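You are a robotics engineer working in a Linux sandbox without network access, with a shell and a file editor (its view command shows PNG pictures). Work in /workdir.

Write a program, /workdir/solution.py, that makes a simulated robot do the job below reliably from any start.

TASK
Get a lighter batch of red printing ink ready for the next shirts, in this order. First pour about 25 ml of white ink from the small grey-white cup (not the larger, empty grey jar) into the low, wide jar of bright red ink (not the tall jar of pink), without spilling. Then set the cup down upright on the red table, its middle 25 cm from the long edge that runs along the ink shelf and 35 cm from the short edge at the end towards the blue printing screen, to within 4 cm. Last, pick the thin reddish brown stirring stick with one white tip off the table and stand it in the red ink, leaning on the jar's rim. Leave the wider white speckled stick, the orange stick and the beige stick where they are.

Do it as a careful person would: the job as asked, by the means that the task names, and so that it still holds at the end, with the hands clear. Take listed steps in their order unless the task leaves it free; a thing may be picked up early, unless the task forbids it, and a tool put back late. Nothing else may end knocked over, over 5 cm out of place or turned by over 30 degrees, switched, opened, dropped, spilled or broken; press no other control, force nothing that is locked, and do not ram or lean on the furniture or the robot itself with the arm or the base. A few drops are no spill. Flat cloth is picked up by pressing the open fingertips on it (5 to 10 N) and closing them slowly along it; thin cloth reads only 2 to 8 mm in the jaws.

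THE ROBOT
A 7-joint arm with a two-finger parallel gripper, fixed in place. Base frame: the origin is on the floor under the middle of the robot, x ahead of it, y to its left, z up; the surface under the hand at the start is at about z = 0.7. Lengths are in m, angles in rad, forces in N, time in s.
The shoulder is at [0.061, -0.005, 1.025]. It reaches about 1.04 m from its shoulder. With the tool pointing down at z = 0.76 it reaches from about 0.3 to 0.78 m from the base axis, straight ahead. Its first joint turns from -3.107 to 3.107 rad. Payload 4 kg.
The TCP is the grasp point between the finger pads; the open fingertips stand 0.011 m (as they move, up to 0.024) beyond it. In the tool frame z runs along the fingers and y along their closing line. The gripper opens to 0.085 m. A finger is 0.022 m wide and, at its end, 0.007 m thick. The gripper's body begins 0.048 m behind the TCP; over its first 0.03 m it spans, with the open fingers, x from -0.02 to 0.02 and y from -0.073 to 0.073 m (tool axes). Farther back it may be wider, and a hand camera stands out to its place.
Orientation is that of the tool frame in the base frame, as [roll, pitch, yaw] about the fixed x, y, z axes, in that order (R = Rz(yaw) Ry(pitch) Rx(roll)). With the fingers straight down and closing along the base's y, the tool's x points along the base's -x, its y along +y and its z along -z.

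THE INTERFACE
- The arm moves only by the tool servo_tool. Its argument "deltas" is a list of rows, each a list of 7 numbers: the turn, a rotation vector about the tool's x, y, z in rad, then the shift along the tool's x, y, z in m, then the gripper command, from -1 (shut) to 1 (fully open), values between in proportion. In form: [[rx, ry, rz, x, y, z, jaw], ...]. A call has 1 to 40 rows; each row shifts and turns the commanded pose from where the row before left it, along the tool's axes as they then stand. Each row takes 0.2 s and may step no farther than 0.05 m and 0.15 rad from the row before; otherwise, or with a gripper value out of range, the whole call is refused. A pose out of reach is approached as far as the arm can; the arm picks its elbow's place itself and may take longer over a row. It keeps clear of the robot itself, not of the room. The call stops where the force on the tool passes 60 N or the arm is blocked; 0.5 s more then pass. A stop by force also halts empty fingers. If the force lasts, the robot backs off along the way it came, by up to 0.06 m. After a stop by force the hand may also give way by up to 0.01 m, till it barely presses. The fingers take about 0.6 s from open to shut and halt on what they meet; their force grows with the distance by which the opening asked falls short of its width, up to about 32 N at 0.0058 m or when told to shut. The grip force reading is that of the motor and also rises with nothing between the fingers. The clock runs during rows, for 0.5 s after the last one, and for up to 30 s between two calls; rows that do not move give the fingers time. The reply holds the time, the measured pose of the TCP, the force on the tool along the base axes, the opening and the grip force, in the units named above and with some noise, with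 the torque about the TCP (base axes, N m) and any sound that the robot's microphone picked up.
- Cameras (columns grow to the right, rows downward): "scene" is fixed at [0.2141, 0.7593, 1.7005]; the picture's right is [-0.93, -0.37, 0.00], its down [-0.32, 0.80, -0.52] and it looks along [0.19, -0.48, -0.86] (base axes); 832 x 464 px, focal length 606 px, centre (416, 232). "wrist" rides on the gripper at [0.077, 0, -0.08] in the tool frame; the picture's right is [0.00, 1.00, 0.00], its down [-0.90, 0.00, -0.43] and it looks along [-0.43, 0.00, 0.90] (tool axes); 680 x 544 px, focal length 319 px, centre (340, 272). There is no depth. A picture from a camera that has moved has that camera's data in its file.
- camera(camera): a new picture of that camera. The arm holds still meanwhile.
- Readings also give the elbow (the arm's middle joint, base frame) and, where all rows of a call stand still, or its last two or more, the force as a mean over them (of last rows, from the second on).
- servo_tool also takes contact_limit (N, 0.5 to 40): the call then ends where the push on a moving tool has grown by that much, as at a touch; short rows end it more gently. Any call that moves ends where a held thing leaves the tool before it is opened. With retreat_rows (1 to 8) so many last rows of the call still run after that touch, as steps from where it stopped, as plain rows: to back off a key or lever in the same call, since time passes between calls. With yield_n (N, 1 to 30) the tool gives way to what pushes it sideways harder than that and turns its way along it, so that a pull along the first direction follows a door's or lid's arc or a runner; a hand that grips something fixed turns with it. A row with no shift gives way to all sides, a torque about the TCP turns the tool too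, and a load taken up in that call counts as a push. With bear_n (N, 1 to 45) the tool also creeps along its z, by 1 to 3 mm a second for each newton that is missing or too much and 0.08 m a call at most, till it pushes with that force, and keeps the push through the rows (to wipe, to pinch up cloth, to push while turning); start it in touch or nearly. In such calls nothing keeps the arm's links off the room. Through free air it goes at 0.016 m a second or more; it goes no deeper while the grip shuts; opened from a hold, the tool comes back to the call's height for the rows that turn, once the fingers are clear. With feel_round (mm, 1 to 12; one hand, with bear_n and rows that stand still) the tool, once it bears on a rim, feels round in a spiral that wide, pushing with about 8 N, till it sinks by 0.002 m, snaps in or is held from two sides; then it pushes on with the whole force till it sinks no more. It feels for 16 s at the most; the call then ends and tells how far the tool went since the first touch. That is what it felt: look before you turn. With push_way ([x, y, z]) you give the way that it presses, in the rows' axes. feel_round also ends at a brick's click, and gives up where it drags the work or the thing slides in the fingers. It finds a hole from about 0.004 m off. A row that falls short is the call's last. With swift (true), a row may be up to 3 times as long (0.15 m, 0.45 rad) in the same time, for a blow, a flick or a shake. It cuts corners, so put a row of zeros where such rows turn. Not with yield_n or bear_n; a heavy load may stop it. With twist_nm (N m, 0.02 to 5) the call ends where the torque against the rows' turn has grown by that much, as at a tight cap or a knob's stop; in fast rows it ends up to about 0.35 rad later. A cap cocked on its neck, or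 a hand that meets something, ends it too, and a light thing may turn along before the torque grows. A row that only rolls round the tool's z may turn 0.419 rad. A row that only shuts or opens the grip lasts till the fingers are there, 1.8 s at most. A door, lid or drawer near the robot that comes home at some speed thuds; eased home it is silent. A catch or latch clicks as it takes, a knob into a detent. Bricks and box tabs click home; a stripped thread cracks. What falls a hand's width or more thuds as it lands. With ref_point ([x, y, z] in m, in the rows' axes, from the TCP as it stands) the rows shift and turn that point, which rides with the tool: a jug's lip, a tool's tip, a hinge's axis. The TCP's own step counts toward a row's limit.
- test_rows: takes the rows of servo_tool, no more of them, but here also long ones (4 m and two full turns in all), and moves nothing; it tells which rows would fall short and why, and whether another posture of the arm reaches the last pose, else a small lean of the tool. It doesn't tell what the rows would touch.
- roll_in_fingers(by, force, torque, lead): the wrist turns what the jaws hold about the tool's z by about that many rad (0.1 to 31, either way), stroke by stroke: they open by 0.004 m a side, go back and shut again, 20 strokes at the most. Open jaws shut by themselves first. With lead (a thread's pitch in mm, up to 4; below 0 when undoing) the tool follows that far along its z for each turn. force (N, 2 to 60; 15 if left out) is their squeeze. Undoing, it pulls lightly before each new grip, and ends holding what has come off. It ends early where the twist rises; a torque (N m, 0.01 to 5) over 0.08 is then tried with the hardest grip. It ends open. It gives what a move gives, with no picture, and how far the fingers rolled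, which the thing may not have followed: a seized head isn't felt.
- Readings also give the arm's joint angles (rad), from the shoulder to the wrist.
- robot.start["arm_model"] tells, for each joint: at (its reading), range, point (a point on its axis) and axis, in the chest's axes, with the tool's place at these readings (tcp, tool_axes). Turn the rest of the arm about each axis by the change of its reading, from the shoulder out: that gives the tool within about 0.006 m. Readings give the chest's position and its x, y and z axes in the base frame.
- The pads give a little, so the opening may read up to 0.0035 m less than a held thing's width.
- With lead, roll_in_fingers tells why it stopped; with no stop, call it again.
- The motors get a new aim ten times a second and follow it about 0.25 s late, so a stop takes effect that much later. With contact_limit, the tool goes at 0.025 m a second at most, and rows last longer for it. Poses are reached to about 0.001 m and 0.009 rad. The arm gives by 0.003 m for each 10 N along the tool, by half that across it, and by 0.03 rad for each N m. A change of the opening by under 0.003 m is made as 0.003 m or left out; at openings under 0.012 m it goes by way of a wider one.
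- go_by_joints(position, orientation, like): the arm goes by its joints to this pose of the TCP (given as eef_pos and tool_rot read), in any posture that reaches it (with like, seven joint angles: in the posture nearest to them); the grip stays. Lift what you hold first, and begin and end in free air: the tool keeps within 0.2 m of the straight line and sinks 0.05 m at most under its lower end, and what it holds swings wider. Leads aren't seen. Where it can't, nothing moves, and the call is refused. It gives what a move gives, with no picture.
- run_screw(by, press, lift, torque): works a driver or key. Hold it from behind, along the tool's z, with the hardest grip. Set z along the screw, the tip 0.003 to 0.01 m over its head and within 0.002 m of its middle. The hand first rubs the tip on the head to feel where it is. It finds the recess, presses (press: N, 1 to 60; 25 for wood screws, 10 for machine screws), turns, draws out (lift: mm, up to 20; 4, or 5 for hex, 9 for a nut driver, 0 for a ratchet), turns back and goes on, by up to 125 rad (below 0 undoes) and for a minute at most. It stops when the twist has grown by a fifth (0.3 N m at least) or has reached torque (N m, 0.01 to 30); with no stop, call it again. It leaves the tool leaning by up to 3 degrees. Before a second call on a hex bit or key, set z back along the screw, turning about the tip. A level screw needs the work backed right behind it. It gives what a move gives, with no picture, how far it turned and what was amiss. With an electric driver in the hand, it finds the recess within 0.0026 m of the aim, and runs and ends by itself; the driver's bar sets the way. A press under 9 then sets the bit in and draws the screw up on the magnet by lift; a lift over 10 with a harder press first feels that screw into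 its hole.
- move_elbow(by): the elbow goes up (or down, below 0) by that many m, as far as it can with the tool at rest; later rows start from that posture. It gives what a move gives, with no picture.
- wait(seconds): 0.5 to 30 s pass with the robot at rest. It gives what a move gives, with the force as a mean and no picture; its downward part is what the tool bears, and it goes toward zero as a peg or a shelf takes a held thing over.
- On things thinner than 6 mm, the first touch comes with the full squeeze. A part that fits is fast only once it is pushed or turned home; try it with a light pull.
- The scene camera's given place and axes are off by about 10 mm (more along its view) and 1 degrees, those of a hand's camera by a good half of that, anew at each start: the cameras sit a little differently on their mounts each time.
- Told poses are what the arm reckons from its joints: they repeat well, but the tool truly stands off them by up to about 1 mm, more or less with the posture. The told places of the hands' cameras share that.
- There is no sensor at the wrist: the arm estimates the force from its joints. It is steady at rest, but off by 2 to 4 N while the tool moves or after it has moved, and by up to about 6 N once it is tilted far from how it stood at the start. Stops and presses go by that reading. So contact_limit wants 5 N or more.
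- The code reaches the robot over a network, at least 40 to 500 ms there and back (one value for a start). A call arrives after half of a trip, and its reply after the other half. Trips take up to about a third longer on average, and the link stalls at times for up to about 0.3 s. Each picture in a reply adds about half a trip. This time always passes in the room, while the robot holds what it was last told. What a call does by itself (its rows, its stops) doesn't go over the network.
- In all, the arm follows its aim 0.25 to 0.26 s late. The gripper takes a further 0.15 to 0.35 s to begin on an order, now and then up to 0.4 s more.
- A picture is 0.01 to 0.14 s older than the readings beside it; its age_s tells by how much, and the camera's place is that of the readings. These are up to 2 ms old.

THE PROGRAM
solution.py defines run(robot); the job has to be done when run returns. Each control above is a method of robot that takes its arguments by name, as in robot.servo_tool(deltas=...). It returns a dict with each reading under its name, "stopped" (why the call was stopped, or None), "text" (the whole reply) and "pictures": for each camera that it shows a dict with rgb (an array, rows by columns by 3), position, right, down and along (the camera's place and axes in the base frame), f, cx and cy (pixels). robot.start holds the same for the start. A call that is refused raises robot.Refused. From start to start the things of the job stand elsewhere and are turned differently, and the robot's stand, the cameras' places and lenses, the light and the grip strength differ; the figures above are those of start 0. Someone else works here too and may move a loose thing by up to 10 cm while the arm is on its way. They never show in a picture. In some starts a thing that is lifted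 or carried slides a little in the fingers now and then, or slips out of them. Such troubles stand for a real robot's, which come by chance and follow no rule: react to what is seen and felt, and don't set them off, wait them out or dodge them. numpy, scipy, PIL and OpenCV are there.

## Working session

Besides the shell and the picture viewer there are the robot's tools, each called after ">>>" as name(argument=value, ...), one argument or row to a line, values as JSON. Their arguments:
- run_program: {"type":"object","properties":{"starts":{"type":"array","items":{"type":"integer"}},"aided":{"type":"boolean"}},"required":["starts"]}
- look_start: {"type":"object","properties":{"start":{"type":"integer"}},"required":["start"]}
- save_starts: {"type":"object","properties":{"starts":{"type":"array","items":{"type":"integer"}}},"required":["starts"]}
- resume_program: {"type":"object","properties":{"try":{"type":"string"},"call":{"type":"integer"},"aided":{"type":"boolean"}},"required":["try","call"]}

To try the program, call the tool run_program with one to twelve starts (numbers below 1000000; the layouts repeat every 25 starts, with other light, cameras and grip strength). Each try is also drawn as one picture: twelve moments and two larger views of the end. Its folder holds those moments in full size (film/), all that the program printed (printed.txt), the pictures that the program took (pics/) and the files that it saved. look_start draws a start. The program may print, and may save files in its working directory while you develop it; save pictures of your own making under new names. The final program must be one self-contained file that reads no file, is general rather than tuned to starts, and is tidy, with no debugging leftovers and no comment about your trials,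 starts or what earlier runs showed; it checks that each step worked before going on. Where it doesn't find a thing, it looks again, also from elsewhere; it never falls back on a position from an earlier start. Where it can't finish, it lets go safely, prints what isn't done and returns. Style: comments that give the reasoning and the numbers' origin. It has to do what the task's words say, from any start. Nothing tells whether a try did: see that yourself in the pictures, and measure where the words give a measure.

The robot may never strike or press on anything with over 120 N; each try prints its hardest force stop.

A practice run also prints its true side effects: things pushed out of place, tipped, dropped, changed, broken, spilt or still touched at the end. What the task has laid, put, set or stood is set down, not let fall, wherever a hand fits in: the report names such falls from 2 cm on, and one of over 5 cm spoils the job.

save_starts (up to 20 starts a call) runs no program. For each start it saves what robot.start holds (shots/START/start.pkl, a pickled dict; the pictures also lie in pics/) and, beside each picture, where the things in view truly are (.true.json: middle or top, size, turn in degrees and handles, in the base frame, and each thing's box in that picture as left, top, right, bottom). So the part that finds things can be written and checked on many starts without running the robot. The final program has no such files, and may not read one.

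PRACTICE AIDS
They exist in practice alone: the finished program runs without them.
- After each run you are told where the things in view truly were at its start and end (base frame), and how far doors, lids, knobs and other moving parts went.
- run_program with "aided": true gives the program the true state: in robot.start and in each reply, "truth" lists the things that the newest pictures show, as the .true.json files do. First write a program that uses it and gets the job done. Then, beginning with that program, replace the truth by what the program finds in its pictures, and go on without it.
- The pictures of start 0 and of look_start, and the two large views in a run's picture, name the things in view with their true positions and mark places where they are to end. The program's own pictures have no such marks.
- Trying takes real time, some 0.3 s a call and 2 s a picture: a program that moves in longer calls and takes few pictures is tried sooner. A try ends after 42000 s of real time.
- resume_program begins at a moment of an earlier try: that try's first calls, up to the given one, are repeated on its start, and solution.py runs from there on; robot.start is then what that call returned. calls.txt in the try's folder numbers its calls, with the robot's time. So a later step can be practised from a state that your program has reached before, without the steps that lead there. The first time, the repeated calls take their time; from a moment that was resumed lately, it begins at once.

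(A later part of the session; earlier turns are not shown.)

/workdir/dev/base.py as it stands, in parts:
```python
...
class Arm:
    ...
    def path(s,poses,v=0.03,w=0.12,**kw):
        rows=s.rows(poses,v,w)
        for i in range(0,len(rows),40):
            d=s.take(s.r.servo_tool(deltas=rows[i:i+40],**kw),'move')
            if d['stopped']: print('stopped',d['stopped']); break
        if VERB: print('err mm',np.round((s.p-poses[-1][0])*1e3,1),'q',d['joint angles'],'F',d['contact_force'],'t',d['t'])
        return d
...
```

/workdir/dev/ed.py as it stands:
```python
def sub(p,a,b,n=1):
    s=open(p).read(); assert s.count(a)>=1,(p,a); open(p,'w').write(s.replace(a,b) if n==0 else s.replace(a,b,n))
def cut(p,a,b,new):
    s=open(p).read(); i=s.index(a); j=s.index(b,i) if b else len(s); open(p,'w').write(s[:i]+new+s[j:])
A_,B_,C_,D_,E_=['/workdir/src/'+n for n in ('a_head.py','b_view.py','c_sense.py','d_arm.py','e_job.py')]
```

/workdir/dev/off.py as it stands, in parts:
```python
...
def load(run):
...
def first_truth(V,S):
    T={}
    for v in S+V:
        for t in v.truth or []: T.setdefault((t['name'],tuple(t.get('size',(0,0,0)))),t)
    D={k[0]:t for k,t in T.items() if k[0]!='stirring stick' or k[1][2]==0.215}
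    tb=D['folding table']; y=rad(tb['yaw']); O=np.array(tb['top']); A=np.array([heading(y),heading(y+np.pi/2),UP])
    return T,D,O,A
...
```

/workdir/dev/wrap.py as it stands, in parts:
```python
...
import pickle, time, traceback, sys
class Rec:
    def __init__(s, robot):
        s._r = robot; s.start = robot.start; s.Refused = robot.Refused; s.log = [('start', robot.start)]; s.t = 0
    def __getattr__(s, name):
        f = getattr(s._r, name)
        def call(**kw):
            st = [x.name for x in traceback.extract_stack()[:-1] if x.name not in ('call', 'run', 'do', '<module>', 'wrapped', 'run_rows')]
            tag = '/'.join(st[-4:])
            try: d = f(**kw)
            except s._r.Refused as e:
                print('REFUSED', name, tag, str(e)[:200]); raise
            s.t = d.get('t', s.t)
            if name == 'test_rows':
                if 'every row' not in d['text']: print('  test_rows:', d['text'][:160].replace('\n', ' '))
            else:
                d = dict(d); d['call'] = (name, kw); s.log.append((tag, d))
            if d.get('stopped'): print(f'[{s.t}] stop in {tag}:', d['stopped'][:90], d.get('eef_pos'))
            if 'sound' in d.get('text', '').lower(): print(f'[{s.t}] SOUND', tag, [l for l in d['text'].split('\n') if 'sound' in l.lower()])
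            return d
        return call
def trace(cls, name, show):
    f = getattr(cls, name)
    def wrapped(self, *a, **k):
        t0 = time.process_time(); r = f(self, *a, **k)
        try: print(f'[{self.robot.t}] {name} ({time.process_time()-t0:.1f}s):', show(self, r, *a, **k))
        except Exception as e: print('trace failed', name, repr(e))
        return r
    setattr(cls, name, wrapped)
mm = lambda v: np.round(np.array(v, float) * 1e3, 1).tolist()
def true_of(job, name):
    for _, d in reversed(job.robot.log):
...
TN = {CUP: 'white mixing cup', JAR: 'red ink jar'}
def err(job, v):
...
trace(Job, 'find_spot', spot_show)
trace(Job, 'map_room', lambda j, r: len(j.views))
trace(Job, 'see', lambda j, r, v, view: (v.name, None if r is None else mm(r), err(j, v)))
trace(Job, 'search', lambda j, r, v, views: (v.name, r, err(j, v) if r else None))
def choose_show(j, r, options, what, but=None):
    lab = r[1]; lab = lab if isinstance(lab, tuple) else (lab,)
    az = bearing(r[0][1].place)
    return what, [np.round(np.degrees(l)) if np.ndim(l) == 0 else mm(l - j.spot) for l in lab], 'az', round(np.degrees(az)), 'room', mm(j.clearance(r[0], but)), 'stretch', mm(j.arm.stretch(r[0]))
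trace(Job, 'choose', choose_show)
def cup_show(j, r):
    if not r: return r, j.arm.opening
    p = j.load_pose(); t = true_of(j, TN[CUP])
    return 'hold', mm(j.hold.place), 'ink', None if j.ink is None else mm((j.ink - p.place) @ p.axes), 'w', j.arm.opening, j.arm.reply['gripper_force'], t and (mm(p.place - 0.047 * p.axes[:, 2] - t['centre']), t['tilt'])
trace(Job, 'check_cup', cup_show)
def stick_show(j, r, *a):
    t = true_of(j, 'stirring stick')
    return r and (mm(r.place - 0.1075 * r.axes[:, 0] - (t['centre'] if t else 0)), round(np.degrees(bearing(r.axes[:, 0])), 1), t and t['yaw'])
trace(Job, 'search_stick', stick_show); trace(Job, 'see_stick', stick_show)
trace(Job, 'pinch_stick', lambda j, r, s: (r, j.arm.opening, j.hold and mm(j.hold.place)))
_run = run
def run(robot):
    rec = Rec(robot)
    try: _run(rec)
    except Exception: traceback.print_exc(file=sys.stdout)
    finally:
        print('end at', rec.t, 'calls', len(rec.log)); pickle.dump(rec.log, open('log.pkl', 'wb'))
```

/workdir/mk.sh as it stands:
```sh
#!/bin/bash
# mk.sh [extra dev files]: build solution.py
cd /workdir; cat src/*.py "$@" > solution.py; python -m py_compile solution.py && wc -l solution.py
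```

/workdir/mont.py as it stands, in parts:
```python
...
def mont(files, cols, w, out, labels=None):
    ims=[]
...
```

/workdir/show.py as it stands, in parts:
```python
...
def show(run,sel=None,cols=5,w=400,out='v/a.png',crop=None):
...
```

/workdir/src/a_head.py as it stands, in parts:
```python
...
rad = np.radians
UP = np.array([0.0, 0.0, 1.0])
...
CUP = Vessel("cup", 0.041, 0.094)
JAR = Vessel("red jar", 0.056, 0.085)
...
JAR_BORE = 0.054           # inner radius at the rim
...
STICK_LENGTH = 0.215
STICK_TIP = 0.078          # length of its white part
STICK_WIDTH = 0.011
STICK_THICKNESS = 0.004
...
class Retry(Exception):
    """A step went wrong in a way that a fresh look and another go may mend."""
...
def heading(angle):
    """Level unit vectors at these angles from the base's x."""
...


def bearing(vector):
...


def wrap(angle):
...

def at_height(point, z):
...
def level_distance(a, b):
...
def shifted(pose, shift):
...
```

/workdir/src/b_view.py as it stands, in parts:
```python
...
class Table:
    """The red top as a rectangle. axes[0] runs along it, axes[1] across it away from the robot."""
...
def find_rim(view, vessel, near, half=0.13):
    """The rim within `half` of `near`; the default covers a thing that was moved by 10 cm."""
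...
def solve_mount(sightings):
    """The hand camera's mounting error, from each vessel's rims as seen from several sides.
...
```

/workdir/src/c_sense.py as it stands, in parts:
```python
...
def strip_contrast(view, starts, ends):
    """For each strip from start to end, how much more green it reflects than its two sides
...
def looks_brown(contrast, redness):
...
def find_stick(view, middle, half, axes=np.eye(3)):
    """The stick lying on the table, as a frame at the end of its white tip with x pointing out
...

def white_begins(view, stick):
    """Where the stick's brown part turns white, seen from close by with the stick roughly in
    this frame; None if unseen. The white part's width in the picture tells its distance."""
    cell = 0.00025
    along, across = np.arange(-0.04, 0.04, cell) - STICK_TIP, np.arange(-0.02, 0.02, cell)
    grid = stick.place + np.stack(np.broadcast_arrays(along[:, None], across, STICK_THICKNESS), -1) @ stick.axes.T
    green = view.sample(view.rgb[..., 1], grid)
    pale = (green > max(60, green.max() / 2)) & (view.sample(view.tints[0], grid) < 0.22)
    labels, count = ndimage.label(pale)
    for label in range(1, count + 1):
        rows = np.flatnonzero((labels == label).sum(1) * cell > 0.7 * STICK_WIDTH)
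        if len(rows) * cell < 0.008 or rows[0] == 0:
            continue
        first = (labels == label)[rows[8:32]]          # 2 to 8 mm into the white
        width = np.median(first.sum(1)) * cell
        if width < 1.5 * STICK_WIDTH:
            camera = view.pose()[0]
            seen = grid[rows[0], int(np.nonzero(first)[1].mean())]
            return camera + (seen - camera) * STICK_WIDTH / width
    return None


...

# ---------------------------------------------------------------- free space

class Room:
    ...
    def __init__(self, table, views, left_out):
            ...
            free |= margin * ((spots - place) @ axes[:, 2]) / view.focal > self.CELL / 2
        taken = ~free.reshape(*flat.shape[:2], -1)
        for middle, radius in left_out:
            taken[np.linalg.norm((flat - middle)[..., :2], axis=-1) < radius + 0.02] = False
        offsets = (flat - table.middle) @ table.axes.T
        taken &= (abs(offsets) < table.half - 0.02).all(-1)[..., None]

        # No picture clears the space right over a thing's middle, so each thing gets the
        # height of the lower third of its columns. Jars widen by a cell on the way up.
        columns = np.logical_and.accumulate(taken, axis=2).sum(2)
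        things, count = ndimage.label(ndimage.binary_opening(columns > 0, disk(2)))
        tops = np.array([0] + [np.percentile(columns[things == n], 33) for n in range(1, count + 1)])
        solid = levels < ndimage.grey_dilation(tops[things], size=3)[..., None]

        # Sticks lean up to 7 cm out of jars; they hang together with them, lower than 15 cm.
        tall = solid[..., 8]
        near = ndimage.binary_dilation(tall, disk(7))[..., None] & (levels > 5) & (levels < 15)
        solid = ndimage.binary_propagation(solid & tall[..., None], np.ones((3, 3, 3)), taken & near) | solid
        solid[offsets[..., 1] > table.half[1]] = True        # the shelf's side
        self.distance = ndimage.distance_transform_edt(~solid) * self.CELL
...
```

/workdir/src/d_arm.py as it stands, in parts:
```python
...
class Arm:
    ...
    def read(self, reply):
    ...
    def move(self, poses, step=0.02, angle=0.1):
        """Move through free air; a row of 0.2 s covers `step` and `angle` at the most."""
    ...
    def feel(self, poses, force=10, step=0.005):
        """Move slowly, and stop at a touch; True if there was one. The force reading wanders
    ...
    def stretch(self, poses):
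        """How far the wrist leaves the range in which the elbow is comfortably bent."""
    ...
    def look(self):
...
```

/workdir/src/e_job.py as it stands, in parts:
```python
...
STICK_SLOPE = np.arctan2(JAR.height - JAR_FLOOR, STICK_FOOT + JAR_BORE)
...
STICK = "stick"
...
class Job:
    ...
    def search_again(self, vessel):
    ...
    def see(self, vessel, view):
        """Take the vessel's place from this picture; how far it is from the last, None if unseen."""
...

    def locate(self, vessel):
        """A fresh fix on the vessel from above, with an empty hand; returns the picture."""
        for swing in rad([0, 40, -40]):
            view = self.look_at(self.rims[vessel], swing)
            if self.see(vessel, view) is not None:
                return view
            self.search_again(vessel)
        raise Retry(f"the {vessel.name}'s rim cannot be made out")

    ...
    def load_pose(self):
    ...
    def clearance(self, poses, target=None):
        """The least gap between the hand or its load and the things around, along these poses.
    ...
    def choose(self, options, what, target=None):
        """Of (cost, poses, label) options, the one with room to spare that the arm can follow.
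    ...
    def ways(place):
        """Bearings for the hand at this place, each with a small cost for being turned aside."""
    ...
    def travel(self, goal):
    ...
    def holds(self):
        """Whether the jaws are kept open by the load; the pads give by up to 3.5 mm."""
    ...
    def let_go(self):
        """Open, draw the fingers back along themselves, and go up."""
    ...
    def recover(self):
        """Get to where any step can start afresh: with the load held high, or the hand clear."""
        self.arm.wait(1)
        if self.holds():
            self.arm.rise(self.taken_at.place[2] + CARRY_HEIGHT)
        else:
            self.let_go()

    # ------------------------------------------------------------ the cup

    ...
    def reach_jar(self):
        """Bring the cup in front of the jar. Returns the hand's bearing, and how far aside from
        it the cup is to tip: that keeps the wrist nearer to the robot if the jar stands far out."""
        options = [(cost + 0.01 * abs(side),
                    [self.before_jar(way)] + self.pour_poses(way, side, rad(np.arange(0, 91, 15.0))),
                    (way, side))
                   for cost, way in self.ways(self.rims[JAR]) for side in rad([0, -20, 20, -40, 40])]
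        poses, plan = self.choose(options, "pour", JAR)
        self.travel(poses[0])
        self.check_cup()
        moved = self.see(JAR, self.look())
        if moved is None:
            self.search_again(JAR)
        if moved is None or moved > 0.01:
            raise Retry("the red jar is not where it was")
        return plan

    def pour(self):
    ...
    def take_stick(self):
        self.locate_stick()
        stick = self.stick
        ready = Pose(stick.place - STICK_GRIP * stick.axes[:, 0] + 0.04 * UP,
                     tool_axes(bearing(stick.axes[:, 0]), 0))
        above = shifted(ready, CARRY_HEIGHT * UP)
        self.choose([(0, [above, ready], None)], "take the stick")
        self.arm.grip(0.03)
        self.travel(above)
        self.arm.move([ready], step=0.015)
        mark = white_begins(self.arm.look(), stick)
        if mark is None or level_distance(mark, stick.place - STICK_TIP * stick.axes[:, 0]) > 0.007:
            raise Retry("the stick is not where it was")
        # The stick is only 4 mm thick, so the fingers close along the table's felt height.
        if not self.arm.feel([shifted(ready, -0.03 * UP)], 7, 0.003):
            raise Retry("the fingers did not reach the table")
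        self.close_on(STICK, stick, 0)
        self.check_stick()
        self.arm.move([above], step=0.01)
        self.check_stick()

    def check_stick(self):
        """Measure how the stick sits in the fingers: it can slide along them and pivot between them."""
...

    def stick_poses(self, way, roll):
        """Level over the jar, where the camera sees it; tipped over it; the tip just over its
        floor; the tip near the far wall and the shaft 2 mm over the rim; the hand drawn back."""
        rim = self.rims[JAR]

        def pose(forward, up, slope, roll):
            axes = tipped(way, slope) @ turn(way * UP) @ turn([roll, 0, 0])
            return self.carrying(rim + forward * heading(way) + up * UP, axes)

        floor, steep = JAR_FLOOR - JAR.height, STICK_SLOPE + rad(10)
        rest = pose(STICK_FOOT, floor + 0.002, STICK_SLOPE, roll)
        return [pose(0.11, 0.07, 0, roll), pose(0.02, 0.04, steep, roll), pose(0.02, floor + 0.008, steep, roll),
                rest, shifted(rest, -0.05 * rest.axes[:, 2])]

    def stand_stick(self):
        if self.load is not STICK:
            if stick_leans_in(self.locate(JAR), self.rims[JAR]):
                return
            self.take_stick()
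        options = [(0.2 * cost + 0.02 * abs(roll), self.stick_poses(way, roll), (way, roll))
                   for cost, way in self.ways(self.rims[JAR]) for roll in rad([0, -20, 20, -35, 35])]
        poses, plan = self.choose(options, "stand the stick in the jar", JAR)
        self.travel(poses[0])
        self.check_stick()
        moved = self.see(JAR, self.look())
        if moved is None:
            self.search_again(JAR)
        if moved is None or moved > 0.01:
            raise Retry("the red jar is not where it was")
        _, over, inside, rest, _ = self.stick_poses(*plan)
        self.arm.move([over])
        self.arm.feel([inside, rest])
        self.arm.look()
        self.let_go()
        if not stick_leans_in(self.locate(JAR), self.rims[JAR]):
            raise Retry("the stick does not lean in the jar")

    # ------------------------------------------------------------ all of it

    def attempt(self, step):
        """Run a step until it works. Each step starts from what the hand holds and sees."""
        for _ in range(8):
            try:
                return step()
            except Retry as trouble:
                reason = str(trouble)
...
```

View /workdir/v/a.png

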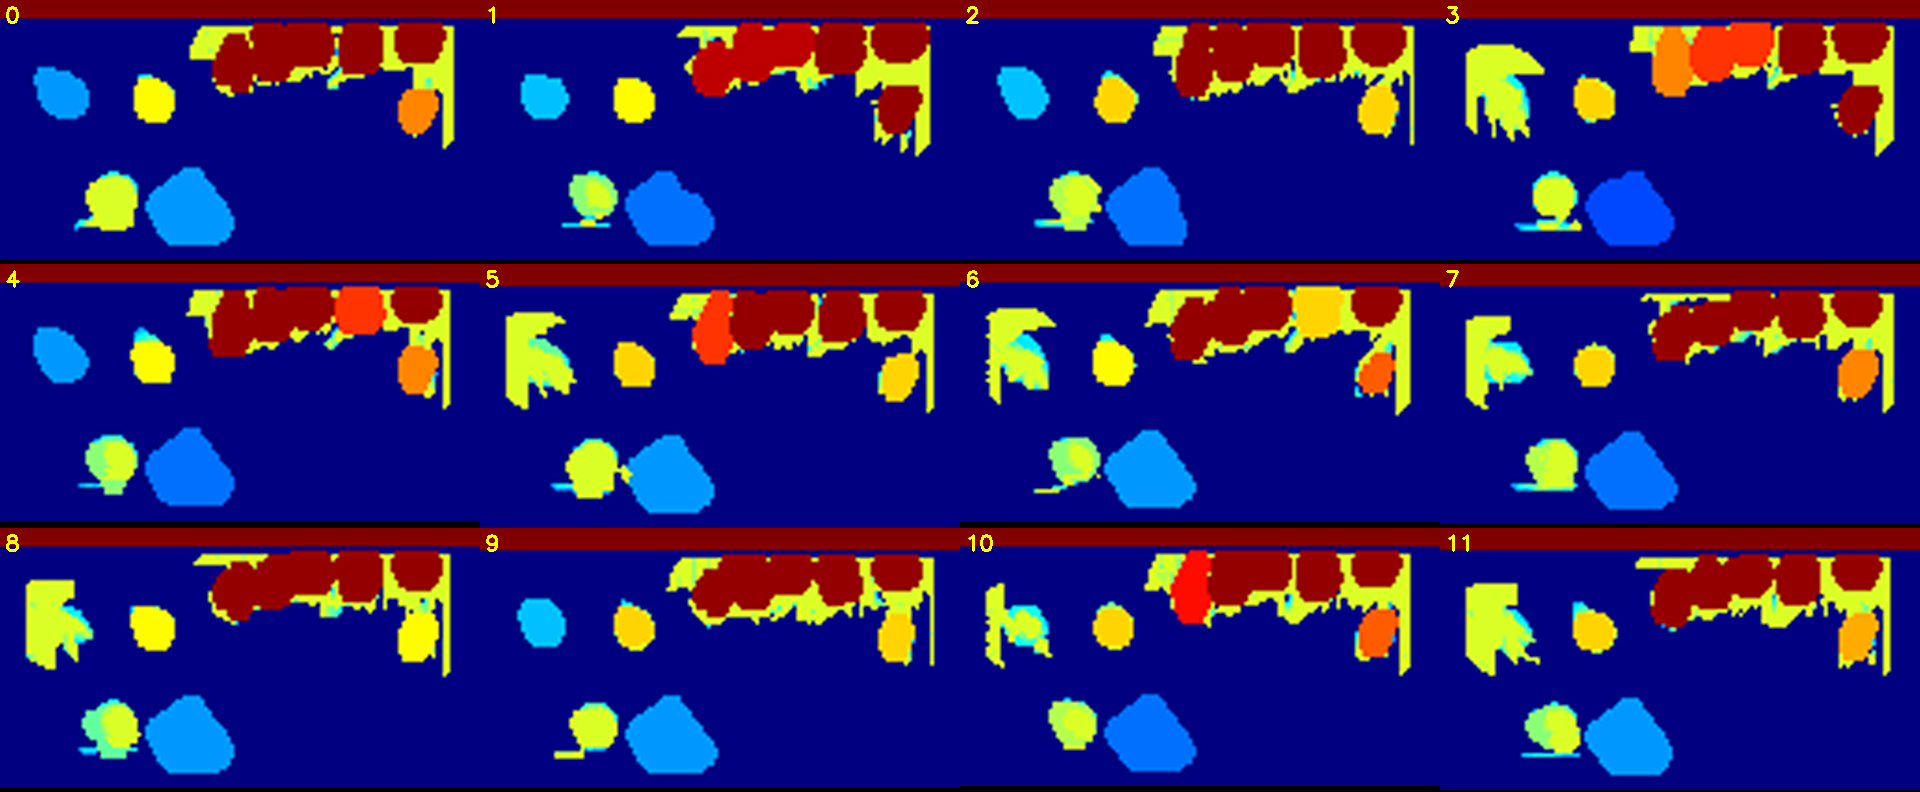

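```bash
cd /workdir && python - <<'EOF'
import sys; sys.path.insert(0,'/workdir/dev')
from ed import *
W='dev/wrap.py'
sub(C_,'height of the lower third of its columns','height of the lowest quarter of its columns'); sub(C_,'== n], 33)','== n], 25)')
cut(W,"trace(Job, 'map_room'","_run = run",'''trace(Job, 'see', lambda j, r, v, view: (v.name, None if r is None else mm(r), err(j, v)))
trace(Job, 'search', lambda j, r, v, views: (v.name, r, err(j, v) if r else None))
def choose_show(j, r, options, what, but=None):
    lab = r[1]; lab = lab if isinstance(lab, tuple) else (lab,)
    az = bearing(r[0][1].place)
    return what, [round(np.degrees(l)) if np.ndim(l) == 0 else mm(l - j.spot) for l in lab if l is not None], 'az', round(np.degrees(az)), 'room', mm(j.clearance(r[0], but)), 'stretch', mm(j.arm.stretch(r[0]))
trace(Job, 'choose', choose_show)
def cup_show(j, r):
    p = j.load_pose(); t = true_of(j, TN[CUP])
    return 'hold', mm(j.hold.place), 'ink', None if j.ink is None else mm((j.ink - p.place) @ p.axes), 'w', j.arm.opening, j.arm.reply['gripper_force'], t and (mm(p.place - 0.047 * p.axes[:, 2] - t['centre']), t['tilt'])
trace(Job, 'check_cup', cup_show)
def stick_show(j, r, *a):
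    t = true_of(j, 'stirring stick')
    return r and (mm(r.place - 0.1075 * r.axes[:, 0] - (t['centre'] if t else 0)), round(float(np.degrees(bearing(r.axes[:, 0]))), 1), t and t['yaw'])
trace(Job, 'search_stick', stick_show)
def held_show(j, r):
    t = true_of(j, 'stirring stick'); p = j.load_pose()
    return 'mark', mm(j.mark), 'hold', mm(j.hold.place), 'w', j.arm.opening, t and (mm(p.place + p.axes @ [-0.1075, 0, 0.002] - t['centre']), t['tilt'], t['yaw'])
trace(Job, 'check_stick', held_show)
''')
sub(W,"print('end at', rec.t, 'calls', len(rec.log));","print('end at', rec.t, 'calls', len(rec.log), 'low elbow', min(d['elbow'][2] for _, d in rec.log if 'elbow' in d));")
sub(W,"print(f'[{self.robot.t}] {name} ({time.process_time()-t0:.1f}s):', show(self, r, *a, **k))","print(f'[{self.robot.t}] {name}:', show(self, r, *a, **k), file=TRACE, flush=True)")
sub(W,"class Rec:","TRACE = open('trace.txt', 'w')\nclass Rec:")
sub(W,"print('  test_rows:', d['text'][:160].replace('\\n', ' '))","print('  test_rows:', d['text'][:160].replace('\\n', ' '), file=TRACE)")
sub(W,"print('REFUSED', name, tag, str(e)[:200])","print('REFUSED', name, tag, str(e)[:200], file=TRACE)")
sub(W,"d['stopped'][:90], d.get('eef_pos'))","d['stopped'][:60], d.get('eef_pos'), file=TRACE)")
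EOF
./mk.sh dev/wrap.py
```

```text
1275 solution.py
```

>>> run_program(
  starts=[0,3,4],
  aided=true,
)

```text
start 0: the program ran to its end; ended at 214 s after 102 calls; force stops 0; side effects: none; picture: runs/010_start0/film.png
truly, at the start (base frame, m): white mixing cup middle [0.32, 0.492, 0.747], turned 142.0 degrees; red ink jar middle [0.452, 0.381, 0.743], turned 81.0 degrees; folding table top [0.474, 0.262, 0.7], turned -45.0 degrees; stirring stick middle [0.546, 0.037, 0.702], turned -45.0 degrees; red jar top [0.452, 0.381, 0.704], turned 81.0 degrees
truly, at the end (base frame, m): white mixing cup middle [0.656, 0.275, 0.747], turned 128.0 degrees; red ink jar middle [0.452, 0.381, 0.743], turned 81.0 degrees; folding table top [0.474, 0.262, 0.7], turned -45.0 degrees; stirring stick middle [0.42, 0.4, 0.776], turned -118.0 degrees; red jar top [0.452, 0.381, 0.704], turned 81.0 degrees; pink jar middle [0.54, 0.549, 0.778], turned -45.0 degrees; stirring stick middle [0.637, 0.507, 0.811], turned 179.0 degrees; green jar middle [0.636, 0.491, 0.78], turned -45.0 degrees; sponge middle [0.168, 0.359, 0.718]; paper sheet middle [0.186, 0.359, 0.7], its own corners [[0.096, 0.279, 0.7], [0.246, 0.255, 0.7], [0.275, 0.439, 0.7], [0.125, 0.462, 0.7]], 100% lying open; empty grey jar middle [0.338, 0.642, 0.766], turned -45.0 degrees; blue jar middle [0.737, 0.448, 0.778], turned -45.0 degrees; stirring stick middle [0.775, 0.342, 0.757], turned -86.0 degrees
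Setback: the stick is not where it was.
end at 213.1 calls 96 low elbow 1.2419

start 3: the program ran to its end; ended at 469 s after 263 calls; force stops 0; side effects: none; picture: runs/010_start3/film.png
truly, at the start (base frame, m): white mixing cup middle [0.348, -0.009, 0.747], turned -161.0 degrees; red ink jar middle [0.506, -0.102, 0.743], turned -138.0 degrees; folding table top [0.47, -0.15, 0.7], turned -90.0 degrees; stirring stick middle [0.362, -0.36, 0.702], turned -90.0 degrees; open mixing tub middle [0.39, 0.325, 0.748], turned -90.0 degrees; sponge middle [0.322, 0.135, 0.718]; empty grey jar middle [0.643, 0.215, 0.766], turned -90.0 degrees; paper sheet middle [0.335, 0.122, 0.7], its own corners [[0.215, 0.129, 0.7], [0.304, 0.006, 0.7], [0.455, 0.115, 0.7], [0.366, 0.238, 0.7]], 100% lying open; spray head middle [0.65, 0.46, 0.788], turned -90.0 degrees; flat stick middle [0.314, 0.368, 0.702], turned 1.0 degrees
truly, at the end (base frame, m): white mixing cup middle [0.598, -0.271, 0.747], turned 78.0 degrees; red ink jar middle [0.506, -0.102, 0.743], turned -138.0 degrees; folding table top [0.47, -0.15, 0.7], turned -90.0 degrees; stirring stick middle [0.37, -0.423, 0.702], turned -89.0 degrees; oil pouch middle [0.612, -0.483, 0.802], turned -90.0 degrees
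Setback: the arm did not get there (stopped in row 11: the held thing left the tool; the commanded pose is now the measured one).
Setback: the stick is not where it was.
Setback: the stick is not where it was.
Setback: the stick is not where it was.
Setback: the stick does not sit in the fingers as it should.
Setback: the stick does not sit in the fingers as it should.
Setback: the stick is not where it was.
Setback: the stick does not sit in the fingers as it should.
Setback: the stick is not where it was.
Stopped: the stick is not where it was. Not done: standing the stick in the ink.
end at 469.2 calls 240 low elbow 1.2948

start 4: the program ran to its end; ended at 125 s after 57 calls; force stops 0; side effects: none; picture: runs/010_start4/film.png
truly, at the start (base frame, m): white mixing cup middle [0.566, 0.543, 0.747], turned 36.0 degrees; red ink jar middle [0.68, 0.412, 0.743], turned 73.0 degrees; folding table top [0.615, 0.332, 0.7], turned -45.0 degrees; stirring stick middle [0.688, 0.108, 0.702], turned -45.0 degrees
truly, at the end (base frame, m): white mixing cup middle [0.801, 0.337, 0.747], turned 19.0 degrees; red ink jar middle [0.68, 0.412, 0.743], turned 73.0 degrees; folding table top [0.615, 0.332, 0.7], turned -45.0 degrees; stirring stick middle [0.688, 0.108, 0.702], turned -45.0 degrees; red jar top [0.68, 0.412, 0.704], turned 73.0 degrees; stirring stick middle [0.778, 0.577, 0.811], turned 179.0 degrees; green jar middle [0.778, 0.561, 0.78], turned -45.0 degrees; pink jar middle [0.682, 0.619, 0.778], turned -45.0 degrees; blue jar middle [0.879, 0.518, 0.778], turned -45.0 degrees; stirring stick middle [0.917, 0.413, 0.757], turned -86.0 degrees; yellow mixing cup middle [0.96, 0.416, 0.729], turned -45.0 degrees; oil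 pouch middle [0.951, 0.197, 0.802], turned -45.0 degrees; empty grey jar middle [0.479, 0.713, 0.766], turned -45.0 degrees; paper sheet middle [0.327, 0.429, 0.7], its own corners [[0.238, 0.349, 0.7], [0.388, 0.325, 0.7], [0.417, 0.509, 0.7], [0.267, 0.533, 0.7]], 100% lying open; sponge middle [0.309, 0.429, 0.718]
end at 124.3 calls 55 low elbow 1.225
```

```bash
cd /workdir; for s in 0 3; do echo == $s; grep -v "see:" runs/010_start$s/trace.txt | cut -c1-190; done
```

```text
== 0
REFUSED go_by_joints fan/look_towards/look_from/jump it found no way there; nothing moved
[14.8] search: ('cup', True, [-2.1, 2.3, 0.0])
[14.8] search: ('red jar', True, [-0.3, 2.4, 0.0])
[52.0] calibrate: ('mount', [2.2, 3.1, 2.9], [-0.41, 0.21, -0.23], [0.5, -0.8, 0.3], [0.7, -1.0, 0.1])
[52.0] find_spot: ('uv', [121.3, 138.4], 'half', [592.1, 306.8])
[73.0] choose: ('take the cup', [47], 'az', 58, 'room', 35.9, 'stretch', 0.0)
[88.5] check_cup: ('hold', [-0.5, 0.4, -15.8], 'ink', [0.4, 0.9, -56.6], 'w', 0.0795, 19.2, ([0.1, -0.1, 0.1], 0))
[92.9] check_cup: ('hold', [-0.1, 0.2, -15.7], 'ink', [0.4, 0.7, -57.3], 'w', 0.0795, 18.5, ([0.0, -0.7, 0.4], 0))
[92.9] choose: ('pour', [10, -20], 'az', 44, 'room', 26.4, 'stretch', 0.0)
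[100.1] check_cup: ('hold', [-1.2, -0.1, -15.7], 'ink', [-1.0, 0.6, -56.2], 'w', 0.0795, 18.7, ([0.7, 0.4, 0.2], 0))
[100.1] choose: ('set the cup down', [[0.0, 0.0, 0.0], 33], 'az', 23, 'room', 26.2, 'stretch', 0.0)
[107.1] check_cup: ('hold', [-0.9, 0.2, -15.8], 'ink', [0.8, 0.5, -56.0], 'w', 0.0795, 18.7, ([0.6, -0.7, -0.1], 0))
[110.4] check_cup: ('hold', [-0.9, 0.3, -16.2], 'ink', [1.0, 0.7, -55.2], 'w', 0.0795, 19.4, ([1.1, -0.4, 0.2], 0))
[114.7] stop in _run_code/attempt/set_cup_down/feel: stopped in row 10: the force on the tool changed by as much  [0.6568, 0.2744, 0.7781]
[129.8] search_stick: ([-0.2, -0.4, -2.0], 45.2, -45.0)
[134.4] search_stick: ([0.5, -0.7, -2.0], 45.0, -45.0)
[134.4] choose: ('take the stick', [], 'az', 0, 'room', 160.7, 'stretch', 0.0)
[163.2] search_stick: ([-0.3, -1.4, -2.0], 45.1, -45.0)
[163.2] choose: ('take the stick', [], 'az', 0, 'room', 161.6, 'stretch', 0.0)
[175.9] stop in attempt/stand_stick/take_stick/feel: stopped in row 9: the force on the tool changed by as much a [0.509, -0.0013, 0.7236]
[178.7] check_stick: ('mark', [75.0, 0.4, 22.8], 'hold', [-159.9, 0.1, 24.6], 'w', 0.0109, ([-0.3, -1.4, 0.0], 90, -45.0))
[182.7] check_stick: ('mark', [75.2, -0.1, 22.8], 'hold', [-159.9, 0.1, 24.6], 'w', 0.0109, ([-0.0, -1.6, -0.1], 90, -45.0))
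[182.7] choose: ('stand the stick in the jar', [-30, 0], 'az', 46, 'room', 26.6, 'stretch', 0.0)
[189.2] check_stick: ('mark', [76.2, 1.1, 12.2], 'hold', [-159.9, 0.1, 24.6], 'w', 0.0109, ([-0.8, 0.7, 0.1], 90, -120.0))
== 3
[13.8] search: ('cup', True, [-1.0, -8.0, 0.0])
[13.8] search: ('red jar', True, [2.0, -4.0, 0.0])
[56.7] calibrate: ('mount', [-0.5, -3.7, 2.1], [-0.41, 0.5, -0.22], [0.8, -2.0, -0.2], [0.9, -2.3, 0.2])
[56.7] find_spot: ('uv', [122.5, 141.4], 'half', [591.1, 308.5])
[77.7] choose: ('take the cup', [88], 'az', -7, 'room', 36.8, 'stretch', 0.0)
[93.4] check_cup: ('hold', [0.4, 0.2, -17.4], 'ink', [1.1, -0.6, -58.2], 'w', 0.0787, 18.4, ([0.3, -1.3, 0.8], 0))
[97.0] stop in attempt/pour/take_cup/move: stopped in row 11: the held thing left the tool; the command [0.3482, -0.0104, 0.876]
[113.7] choose: ('take the cup', [88], 'az', -7, 'room', 36.0, 'stretch', 0.0)
[129.5] check_cup: ('hold', [0.9, 0.3, -18.1], 'ink', [1.1, 0.2, -57.9], 'w', 0.0781, 17.9, ([-0.1, -0.6, 0.7], 0))
[133.7] check_cup: ('hold', [1.4, 0.6, -18.1], 'ink', [-0.3, 0.1, -65.0], 'w', 0.0781, 18.0, ([1.1, -1.1, 1.3], 0))
  test_rows: would fall short: row 4, 5, 6, 7, 8, 9, 10 (row 4: joint 4 at its end (1 is at the shoulder); short by 0.017 m and 0.471 rad; another posture of the arm reaches
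  test_rows: would fall short: row 3, 4, 5, 6, 7, 8, 9, 10 (row 3: joint 4 at its end (1 is at the shoulder); short by 0.004 m and 0.105 rad; another posture of the arm reac
  test_rows: would fall short: row 3, 4, 5, 6, 7, 8, 9, 10 (row 3: joint 4 at its end (1 is at the shoulder); short by 0.005 m and 0.122 rad; another posture of the arm reac
[133.7] choose: ('pour', [58, 0], 'az', -16, 'room', 31.9, 'stretch', 0.0)
[139.1] check_cup: ('hold', [0.1, 0.8, -17.7], 'ink', None, 'w', 0.0781, 17.8, ([0.7, -1.3, 0.3], 0))
[139.1] choose: ('set the cup down', [[-13.0, 0.0, 0.0], -24], 'az', -24, 'room', 34.4, 'stretch', 0.0)
[144.8] check_cup: ('hold', [-2.3, 0.2, -17.9], 'ink', [0.8, 0.2, -53.7], 'w', 0.0781, 17.8, ([0.9, -2.3, 0.6], 0))
[147.9] check_cup: ('hold', [-2.0, 0.1, -17.9], 'ink', [0.8, -0.1, -53.5], 'w', 0.0781, 17.8, ([0.8, -2.4, 1.0], 0))
[151.8] stop in _run_code/attempt/set_cup_down/feel: stopped in row 10: the force on the tool changed by as much  [0.5969, -0.2723, 0.7768]
[170.7] search_stick: ([0.6, -3.0, -2.0], 0.3, -90.0)
[174.1] search_stick: ([-0.1, -2.5, -2.0], -0.1, -90.0)
[174.1] choose: ('take the stick', [], 'az', -50, 'room', 139.4, 'stretch', 0.0)
[201.4] search_stick: ([0.5, -3.0, -2.0], -1.6, -92.0)
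[201.4] choose: ('take the stick', [], 'az', -52, 'room', 93.7, 'stretch', 0.0)
[229.1] search_stick: ([0.4, -2.8, -2.0], -1.6, -92.0)
[229.1] choose: ('take the stick', [], 'az', -52, 'room', 93.8, 'stretch', 0.0)
[256.7] search_stick: ([0.1, -2.8, -2.0], -1.6, -92.0)
[256.7] choose: ('take the stick', [], 'az', -52, 'room', 94.0, 'stretch', 0.0)
[267.9] stop in attempt/stand_stick/take_stick/feel: stopped in row 9: the force on the tool changed by as much a [0.3173, -0.4116, 0.7232]
[270.3] check_stick: ('mark', [75.2, 0.5, 20.1], 'hold', [-160.2, 0.3, 24.3], 'w', 0.0109, ([1.1, -0.8, 0.0], 90, -91.0))
[273.8] check_stick: ('mark', [74.9, 0.5, 22.3], 'hold', [-160.2, 0.3, 24.3], 'w', 0.0109, ([0.4, -0.4, -0.0], 90, -91.0))
  test_rows: would fall short: row 6 (row 6: joint 6 at its end (1 is at the shoulder); short by 0.005 m and 0.052 rad; another posture of the arm reaches the last pose)
  test_rows: would fall short: row 6 (row 6: joint 6 at its end (1 is at the shoulder); short by 0.004 m and 0.035 rad; another posture of the arm reaches the last pose)
[273.8] choose: ('stand the stick in the jar', [-2, 0], 'az', -13, 'room', 26.4, 'stretch', 0.0)
[288.5] stop in stand_stick/check_stick/put_back/feel: stopped in row 12: the force on the tool changed by as much  [0.3179, -0.4114, 0.7241]
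[311.4] search_stick: ([0.3, -2.2, -2.0], -1.7, -92.0)
[311.4] choose: ('take the stick', [], 'az', -52, 'room', 92.2, 'stretch', 0.0)
[322.5] stop in attempt/stand_stick/take_stick/feel: stopped in row 8: the force on the tool changed by as much a [0.3182, -0.4147, 0.7234]
[325.1] check_stick: ('mark', [74.8, 0.8, 20.2], 'hold', [-159.6, -0.8, 24.2], 'w', 0.0109, ([0.3, 0.8, 0.0], 90, -91.0))
[328.6] check_stick: ('mark', [74.6, 1.1, 24.8], 'hold', [-159.6, -0.8, 24.2], 'w', 0.0109, ([0.2, 0.8, 0.1], 90, -91.0))
  test_rows: would fall short: row 6 (row 6: joint 6 at its end (1 is at the shoulder); short by 0.005 m and 0.052 rad; another posture of the arm reaches the last pose)
  test_rows: would fall short: row 6 (row 6: joint 6 at its end (1 is at the shoulder); short by 0.004 m and 0.035 rad; another posture of the arm reaches the last pose)
[328.6] choose: ('stand the stick in the jar', [-2, 0], 'az', -13, 'room', 26.3, 'stretch', 0.0)
[343.5] stop in stand_stick/check_stick/put_back/feel: stopped in row 12: the force on the tool changed by as much  [0.3188, -0.4142, 0.7242]
[366.1] search_stick: ([0.3, -2.7, -2.0], -1.6, -91.0)
[366.1] choose: ('take the stick', [], 'az', -53, 'room', 89.7, 'stretch', 0.0)
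[393.3] search_stick: ([0.2, -2.9, -2.0], -1.6, -91.0)
[393.3] choose: ('take the stick', [], 'az', -53, 'room', 89.7, 'stretch', 0.0)
[404.4] stop in attempt/stand_stick/take_stick/feel: stopped in row 8: the force on the tool changed by as much a [0.3196, -0.4166, 0.7235]
[406.8] check_stick: ('mark', [73.9, 0.7, 20.0], 'hold', [-159.2, -0.3, 23.9], 'w', 0.0109, ([1.2, 0.1, 0.0], 90, -91.0))
[410.3] check_stick: ('mark', [73.0, 1.0, 29.7], 'hold', [-159.2, -0.3, 23.9], 'w', 0.0109, ([1.0, 0.6, 4.8], 85, -91.0))
  test_rows: would fall short: row 6 (row 6: joint 6 at its end (1 is at the shoulder); short by 0.004 m and 0.052 rad; another posture of the arm reaches the last pose)
  test_rows: would fall short: row 6 (row 6: joint 6 at its end (1 is at the shoulder); short by 0.004 m and 0.035 rad; another posture of the arm reaches the last pose)
[410.3] choose: ('stand the stick in the jar', [-2, 0], 'az', -13, 'room', 26.0, 'stretch', 0.0)
[423.9] stop in stand_stick/check_stick/put_back/feel: stopped in row 9: the held thing left the tool; the commande [0.3194, -0.4164, 0.7291]
[425.1] stop in attempt/stand_stick/check_stick/put_back: stopped in row 2: the force on the tool changed by as much a [0.3198, -0.4168, 0.7277]
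[448.3] search_stick: ([0.4, -2.5, -2.0], 0.4, -89.0)
[448.3] choose: ('take the stick', [], 'az', -53, 'room', 85.5, 'stretch', 0.0)
```

```bash
cd /workdir && python - <<'EOF'
import pickle
from mont import mont
ims=[];lab=[]
for run,keys,n in (('010_start0',('stick',),12),('010_start3',('take_stick',),8)):
    L=pickle.load(open(f'runs/{run}/log.pkl','rb'))
    P=[(t,p['rgb'][...,::-1].copy()) for t,d in L for c,p in d.get('pictures',{}).items()]
    Q=[(i,t,im) for i,(t,im) in enumerate(P) if any(k in t for k in keys)]
    if run.endswith('0'): Q=[(i,t,im) for i,(t,im) in enumerate(P)][-9:]
    for i,t,im in Q[:n]: ims.append(im); lab.append(f'{run[-1]}:{i} {t[-28:]}')
mont(ims[:16],4,440,'v/a.png',lab[:16])
EOF
```

```text
(no output)
```

View /workdir/v/a.png

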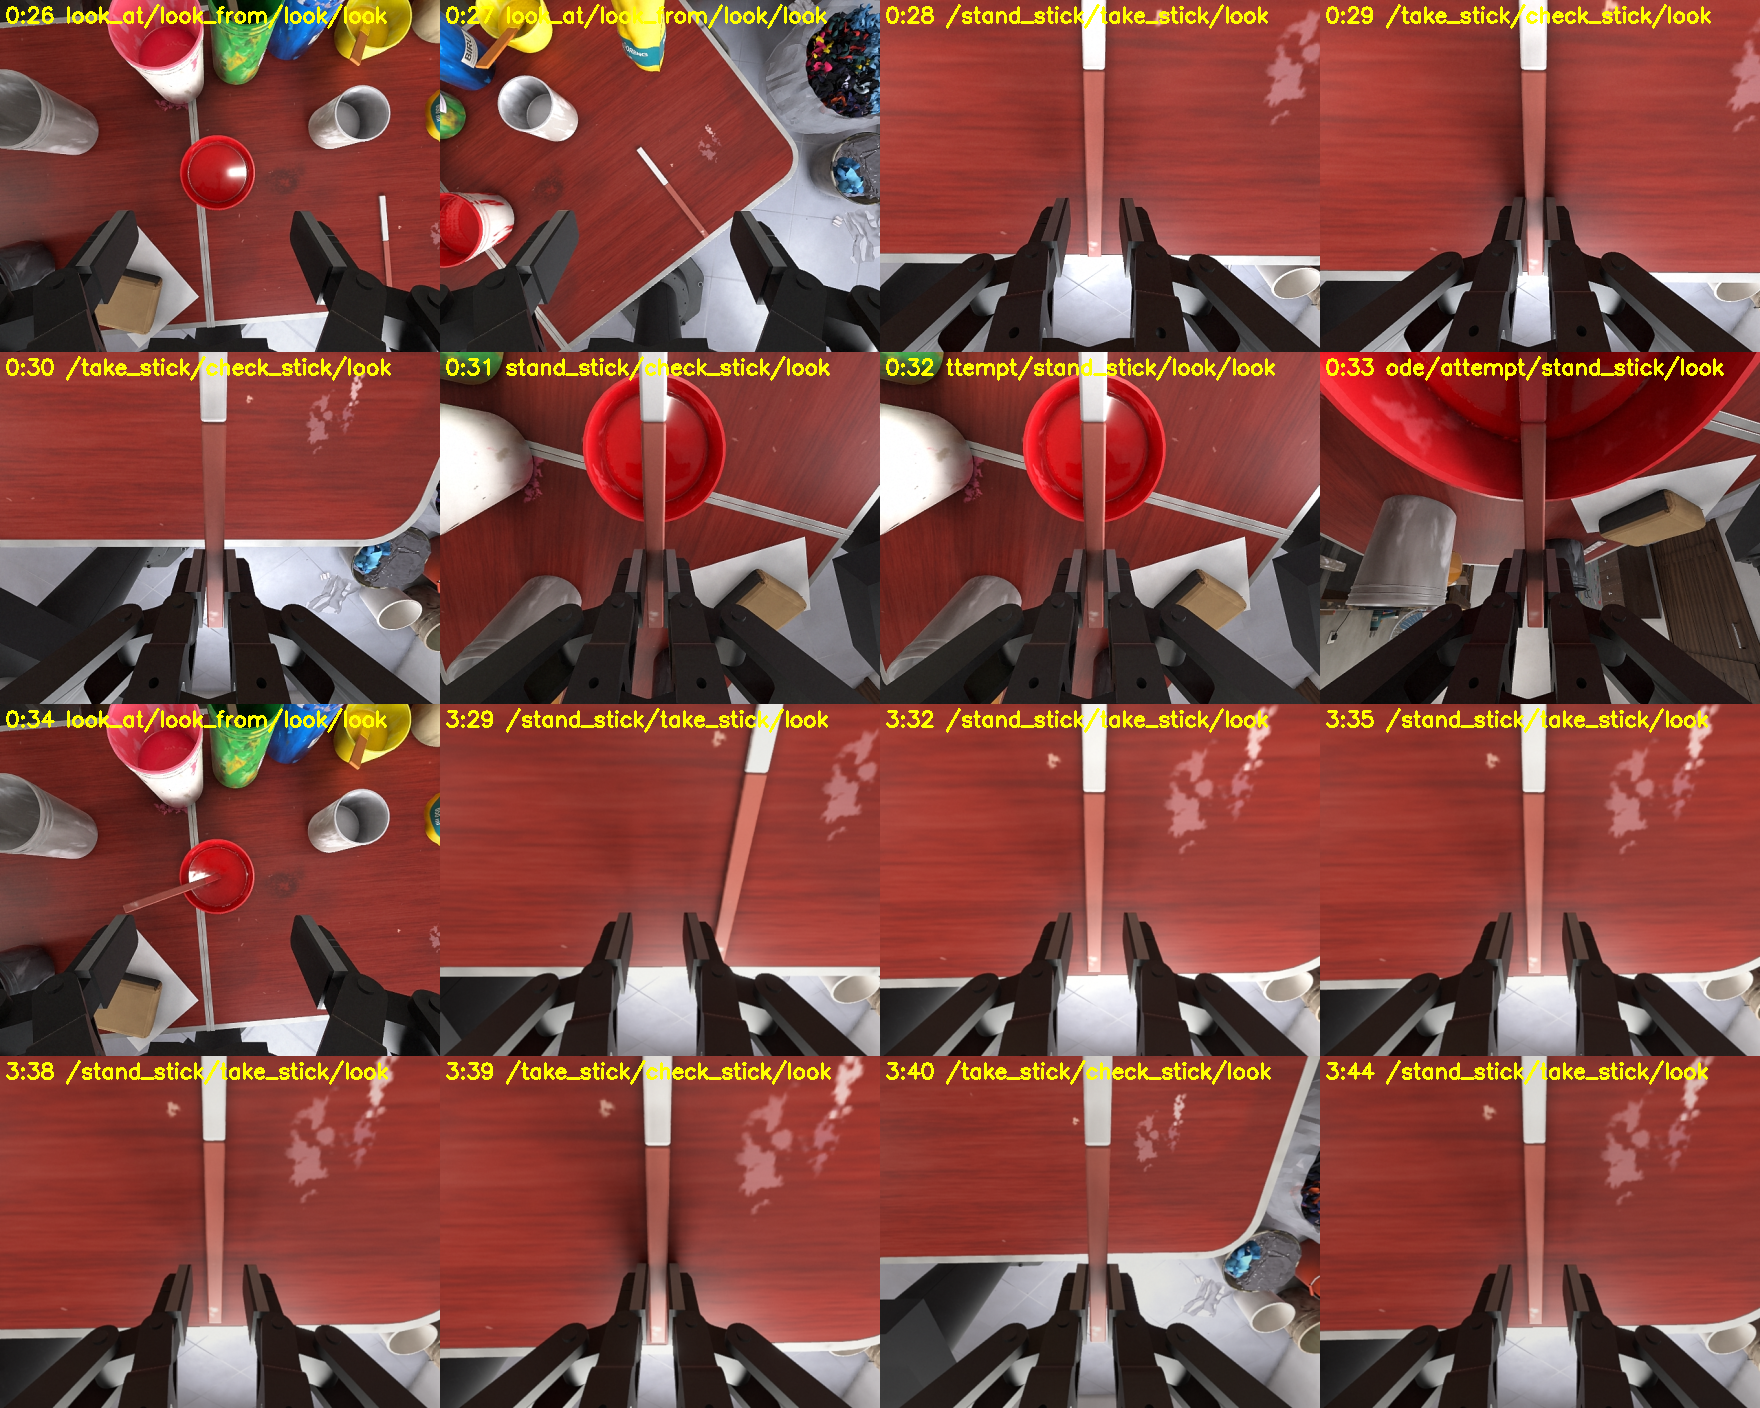

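```bash
cd /workdir && cat > /tmp/e.py <<'EOF'
import sys; sys.path.insert(0,'/workdir/dev')
from ed import *
sub(A_,'STICK_TIP = 0.078 ','STICK_TIP = 0.085 ')
cut(C_,'def white_begins(','# ---------------------------------------------------------------- free space','''def stick_lies_at(view, stick):
    """Whether the stick lies within about 7 mm of this frame, judged by the piece that the
    camera sees from just over the grip: where the brown wood turns white."""
    ahead = stick.axes[:, 0]
    marks = (stick.place - STICK_TIP * ahead + STICK_THICKNESS * UP
             + np.linspace(-0.005, 0.005, 11)[:, None] * stick.axes[:, 1])
    brown = looks_brown(*strip_contrast(view, marks - 0.003 * ahead, marks - 0.011 * ahead))
    contrast, redness = strip_contrast(view, marks + 0.003 * ahead, marks + 0.011 * ahead)
    return bool((brown & (contrast > 0.5) & (redness < 0.22)).any())


def stick_leans_in(view, rim, way):
    """Whether the stick rises out of the jar's mouth and over its rim, its foot towards `way`."""
    side, skew = (a.ravel() for a in np.meshgrid(way + np.pi + rad(np.arange(-30, 31, 1.0)),
                                                 rad(np.arange(-30, 31, 2.0))))
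    rest = rim + JAR_BORE * heading(side) + STICK_THICKNESS * UP
    rising = np.cos(STICK_SLOPE) * heading(side + skew) + np.sin(STICK_SLOPE) * UP
    inside, _ = strip_contrast(view, rest - 0.03 * rising, rest)
    outside = strip_contrast(view, rest + 0.005 * rising, rest + 0.06 * rising)
    return bool(((inside > 0.12) & looks_brown(*outside)).any())


''')
sub(E_,'''        mark = white_begins(self.arm.look(), stick)
        if mark is None or level_distance(mark, stick.place - STICK_TIP * stick.axes[:, 0]) > 0.007:
''','''        if not stick_lies_at(self.arm.look(), stick):
''')
cut(E_,'''        self.check_stick()
        self.arm.move([above], step=0.01)''','    def stick_poses','''        if self.holds():
            self.arm.move([above], step=0.01)
        if not self.holds():
            raise Retry("the stick is not in the fingers")

''')
cut(E_,'    def stand_stick(self)','    # ------------------------------------------------------------ all of it','''    def stand_stick(self):
        if self.load is not STICK:
            self.take_stick()
        options = [(0.2 * cost + 0.02 * abs(roll), self.stick_poses(way, roll), (way, roll))
                   for cost, way in self.ways(self.rims[JAR]) for roll in rad([0, -20, 20, -35, 35])]
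        poses, (way, roll) = self.choose(options, "stand the stick in the jar", JAR)
        self.travel(poses[0])
        self.confirm_jar()
        _, over, inside, rest, _ = self.stick_poses(way, roll)
        self.arm.move([over])
        # A stick that has sagged between the pads pivots back when its tip meets the jar's floor.
        self.arm.feel([inside, rest])
        self.let_go()
        if not stick_leans_in(self.locate(JAR), self.rims[JAR], way):
            raise Retry("the stick is not seen leaning in the jar")

''')
sub(E_,'''        moved = self.see(JAR, self.look())
        if moved is None:
            self.search_again(JAR)
        if moved is None or moved > 0.01:
            raise Retry("the red jar is not where it was")
        return plan
''','''        self.confirm_jar()
        return plan
''')
sub(E_,'''    def locate(self, vessel):''','''    def confirm_jar(self):
        """The same with a full hand, which has to search by itself if the jar is out of sight."""
        moved = self.see(JAR, self.look())
        if moved is None:
            self.search_again(JAR)
        if moved is None or moved > 0.01:
            raise Retry("the red jar is not where it was")

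    def locate(self, vessel):''')
W='dev/wrap.py'
cut(W,'def held_show','_run = run','')
EOF
python /tmp/e.py; ./mk.sh dev/wrap.py; cat > t17.py <<'EOF'
import sys; sys.path.insert(0,'dev')
from off import *
for run in ('010_start0','010_start3','010_start4'):
    V,S,m=load(run); T,D,O,A=first_truth(V,S)
    sight={ves:[r for r in [find_rim(v,ves,at_height(D[n]['centre'],0.7+ves.height),0.03) for v in V[:11]] if r] for ves,n in ((CUP,'white mixing cup'),(JAR,'red ink jar'))}
    m[:],c,ms=solve_mount(sight); tb=Table(V[:12]); st=None
    for i,v in enumerate(V):
        if 'take_stick/look' in v.tag: print(run,i,'lies',stick_lies_at(v,st),[stick_lies_at(v,shifted(st,st.axes@d)) for d in ([.004,0,0],[-.004,0,0],[.01,0,0],[-.01,0,0],[0,.004,0],[0,-.004,0],[0,.01,0],[0,-.01,0])])
        elif v.read['gripper_width']>0.083:
            s=find_stick(v,tb.middle,tb.half,tb.axes)
            if s: st=s
    v=V[-1]; print(run,'leans',[d for d in range(-180,180,20) if stick_leans_in(v,c[JAR],rad(d))])
EOF
python t17.py
```

```text
1247 solution.py
010_start0 24 lies True [True, True, False, False, True, True, False, False]
010_start0 27 lies True [True, True, False, False, True, True, False, False]
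010_start0 leans []
010_start3 28 lies False [False, False, False, False, False, False, False, False]
010_start3 31 lies True [True, True, False, False, True, True, False, False]
010_start3 34 lies True [True, True, False, False, True, True, False, False]
010_start3 37 lies True [True, True, False, False, True, True, False, False]
010_start3 43 lies True [True, True, False, False, True, True, False, False]
010_start3 49 lies True [True, True, False, False, True, True, False, False]
010_start3 52 lies True [True, True, False, False, True, True, False, False]
010_start3 58 lies True [True, True, False, False, True, True, False, False]
010_start3 leans []
010_start4 leans []
```

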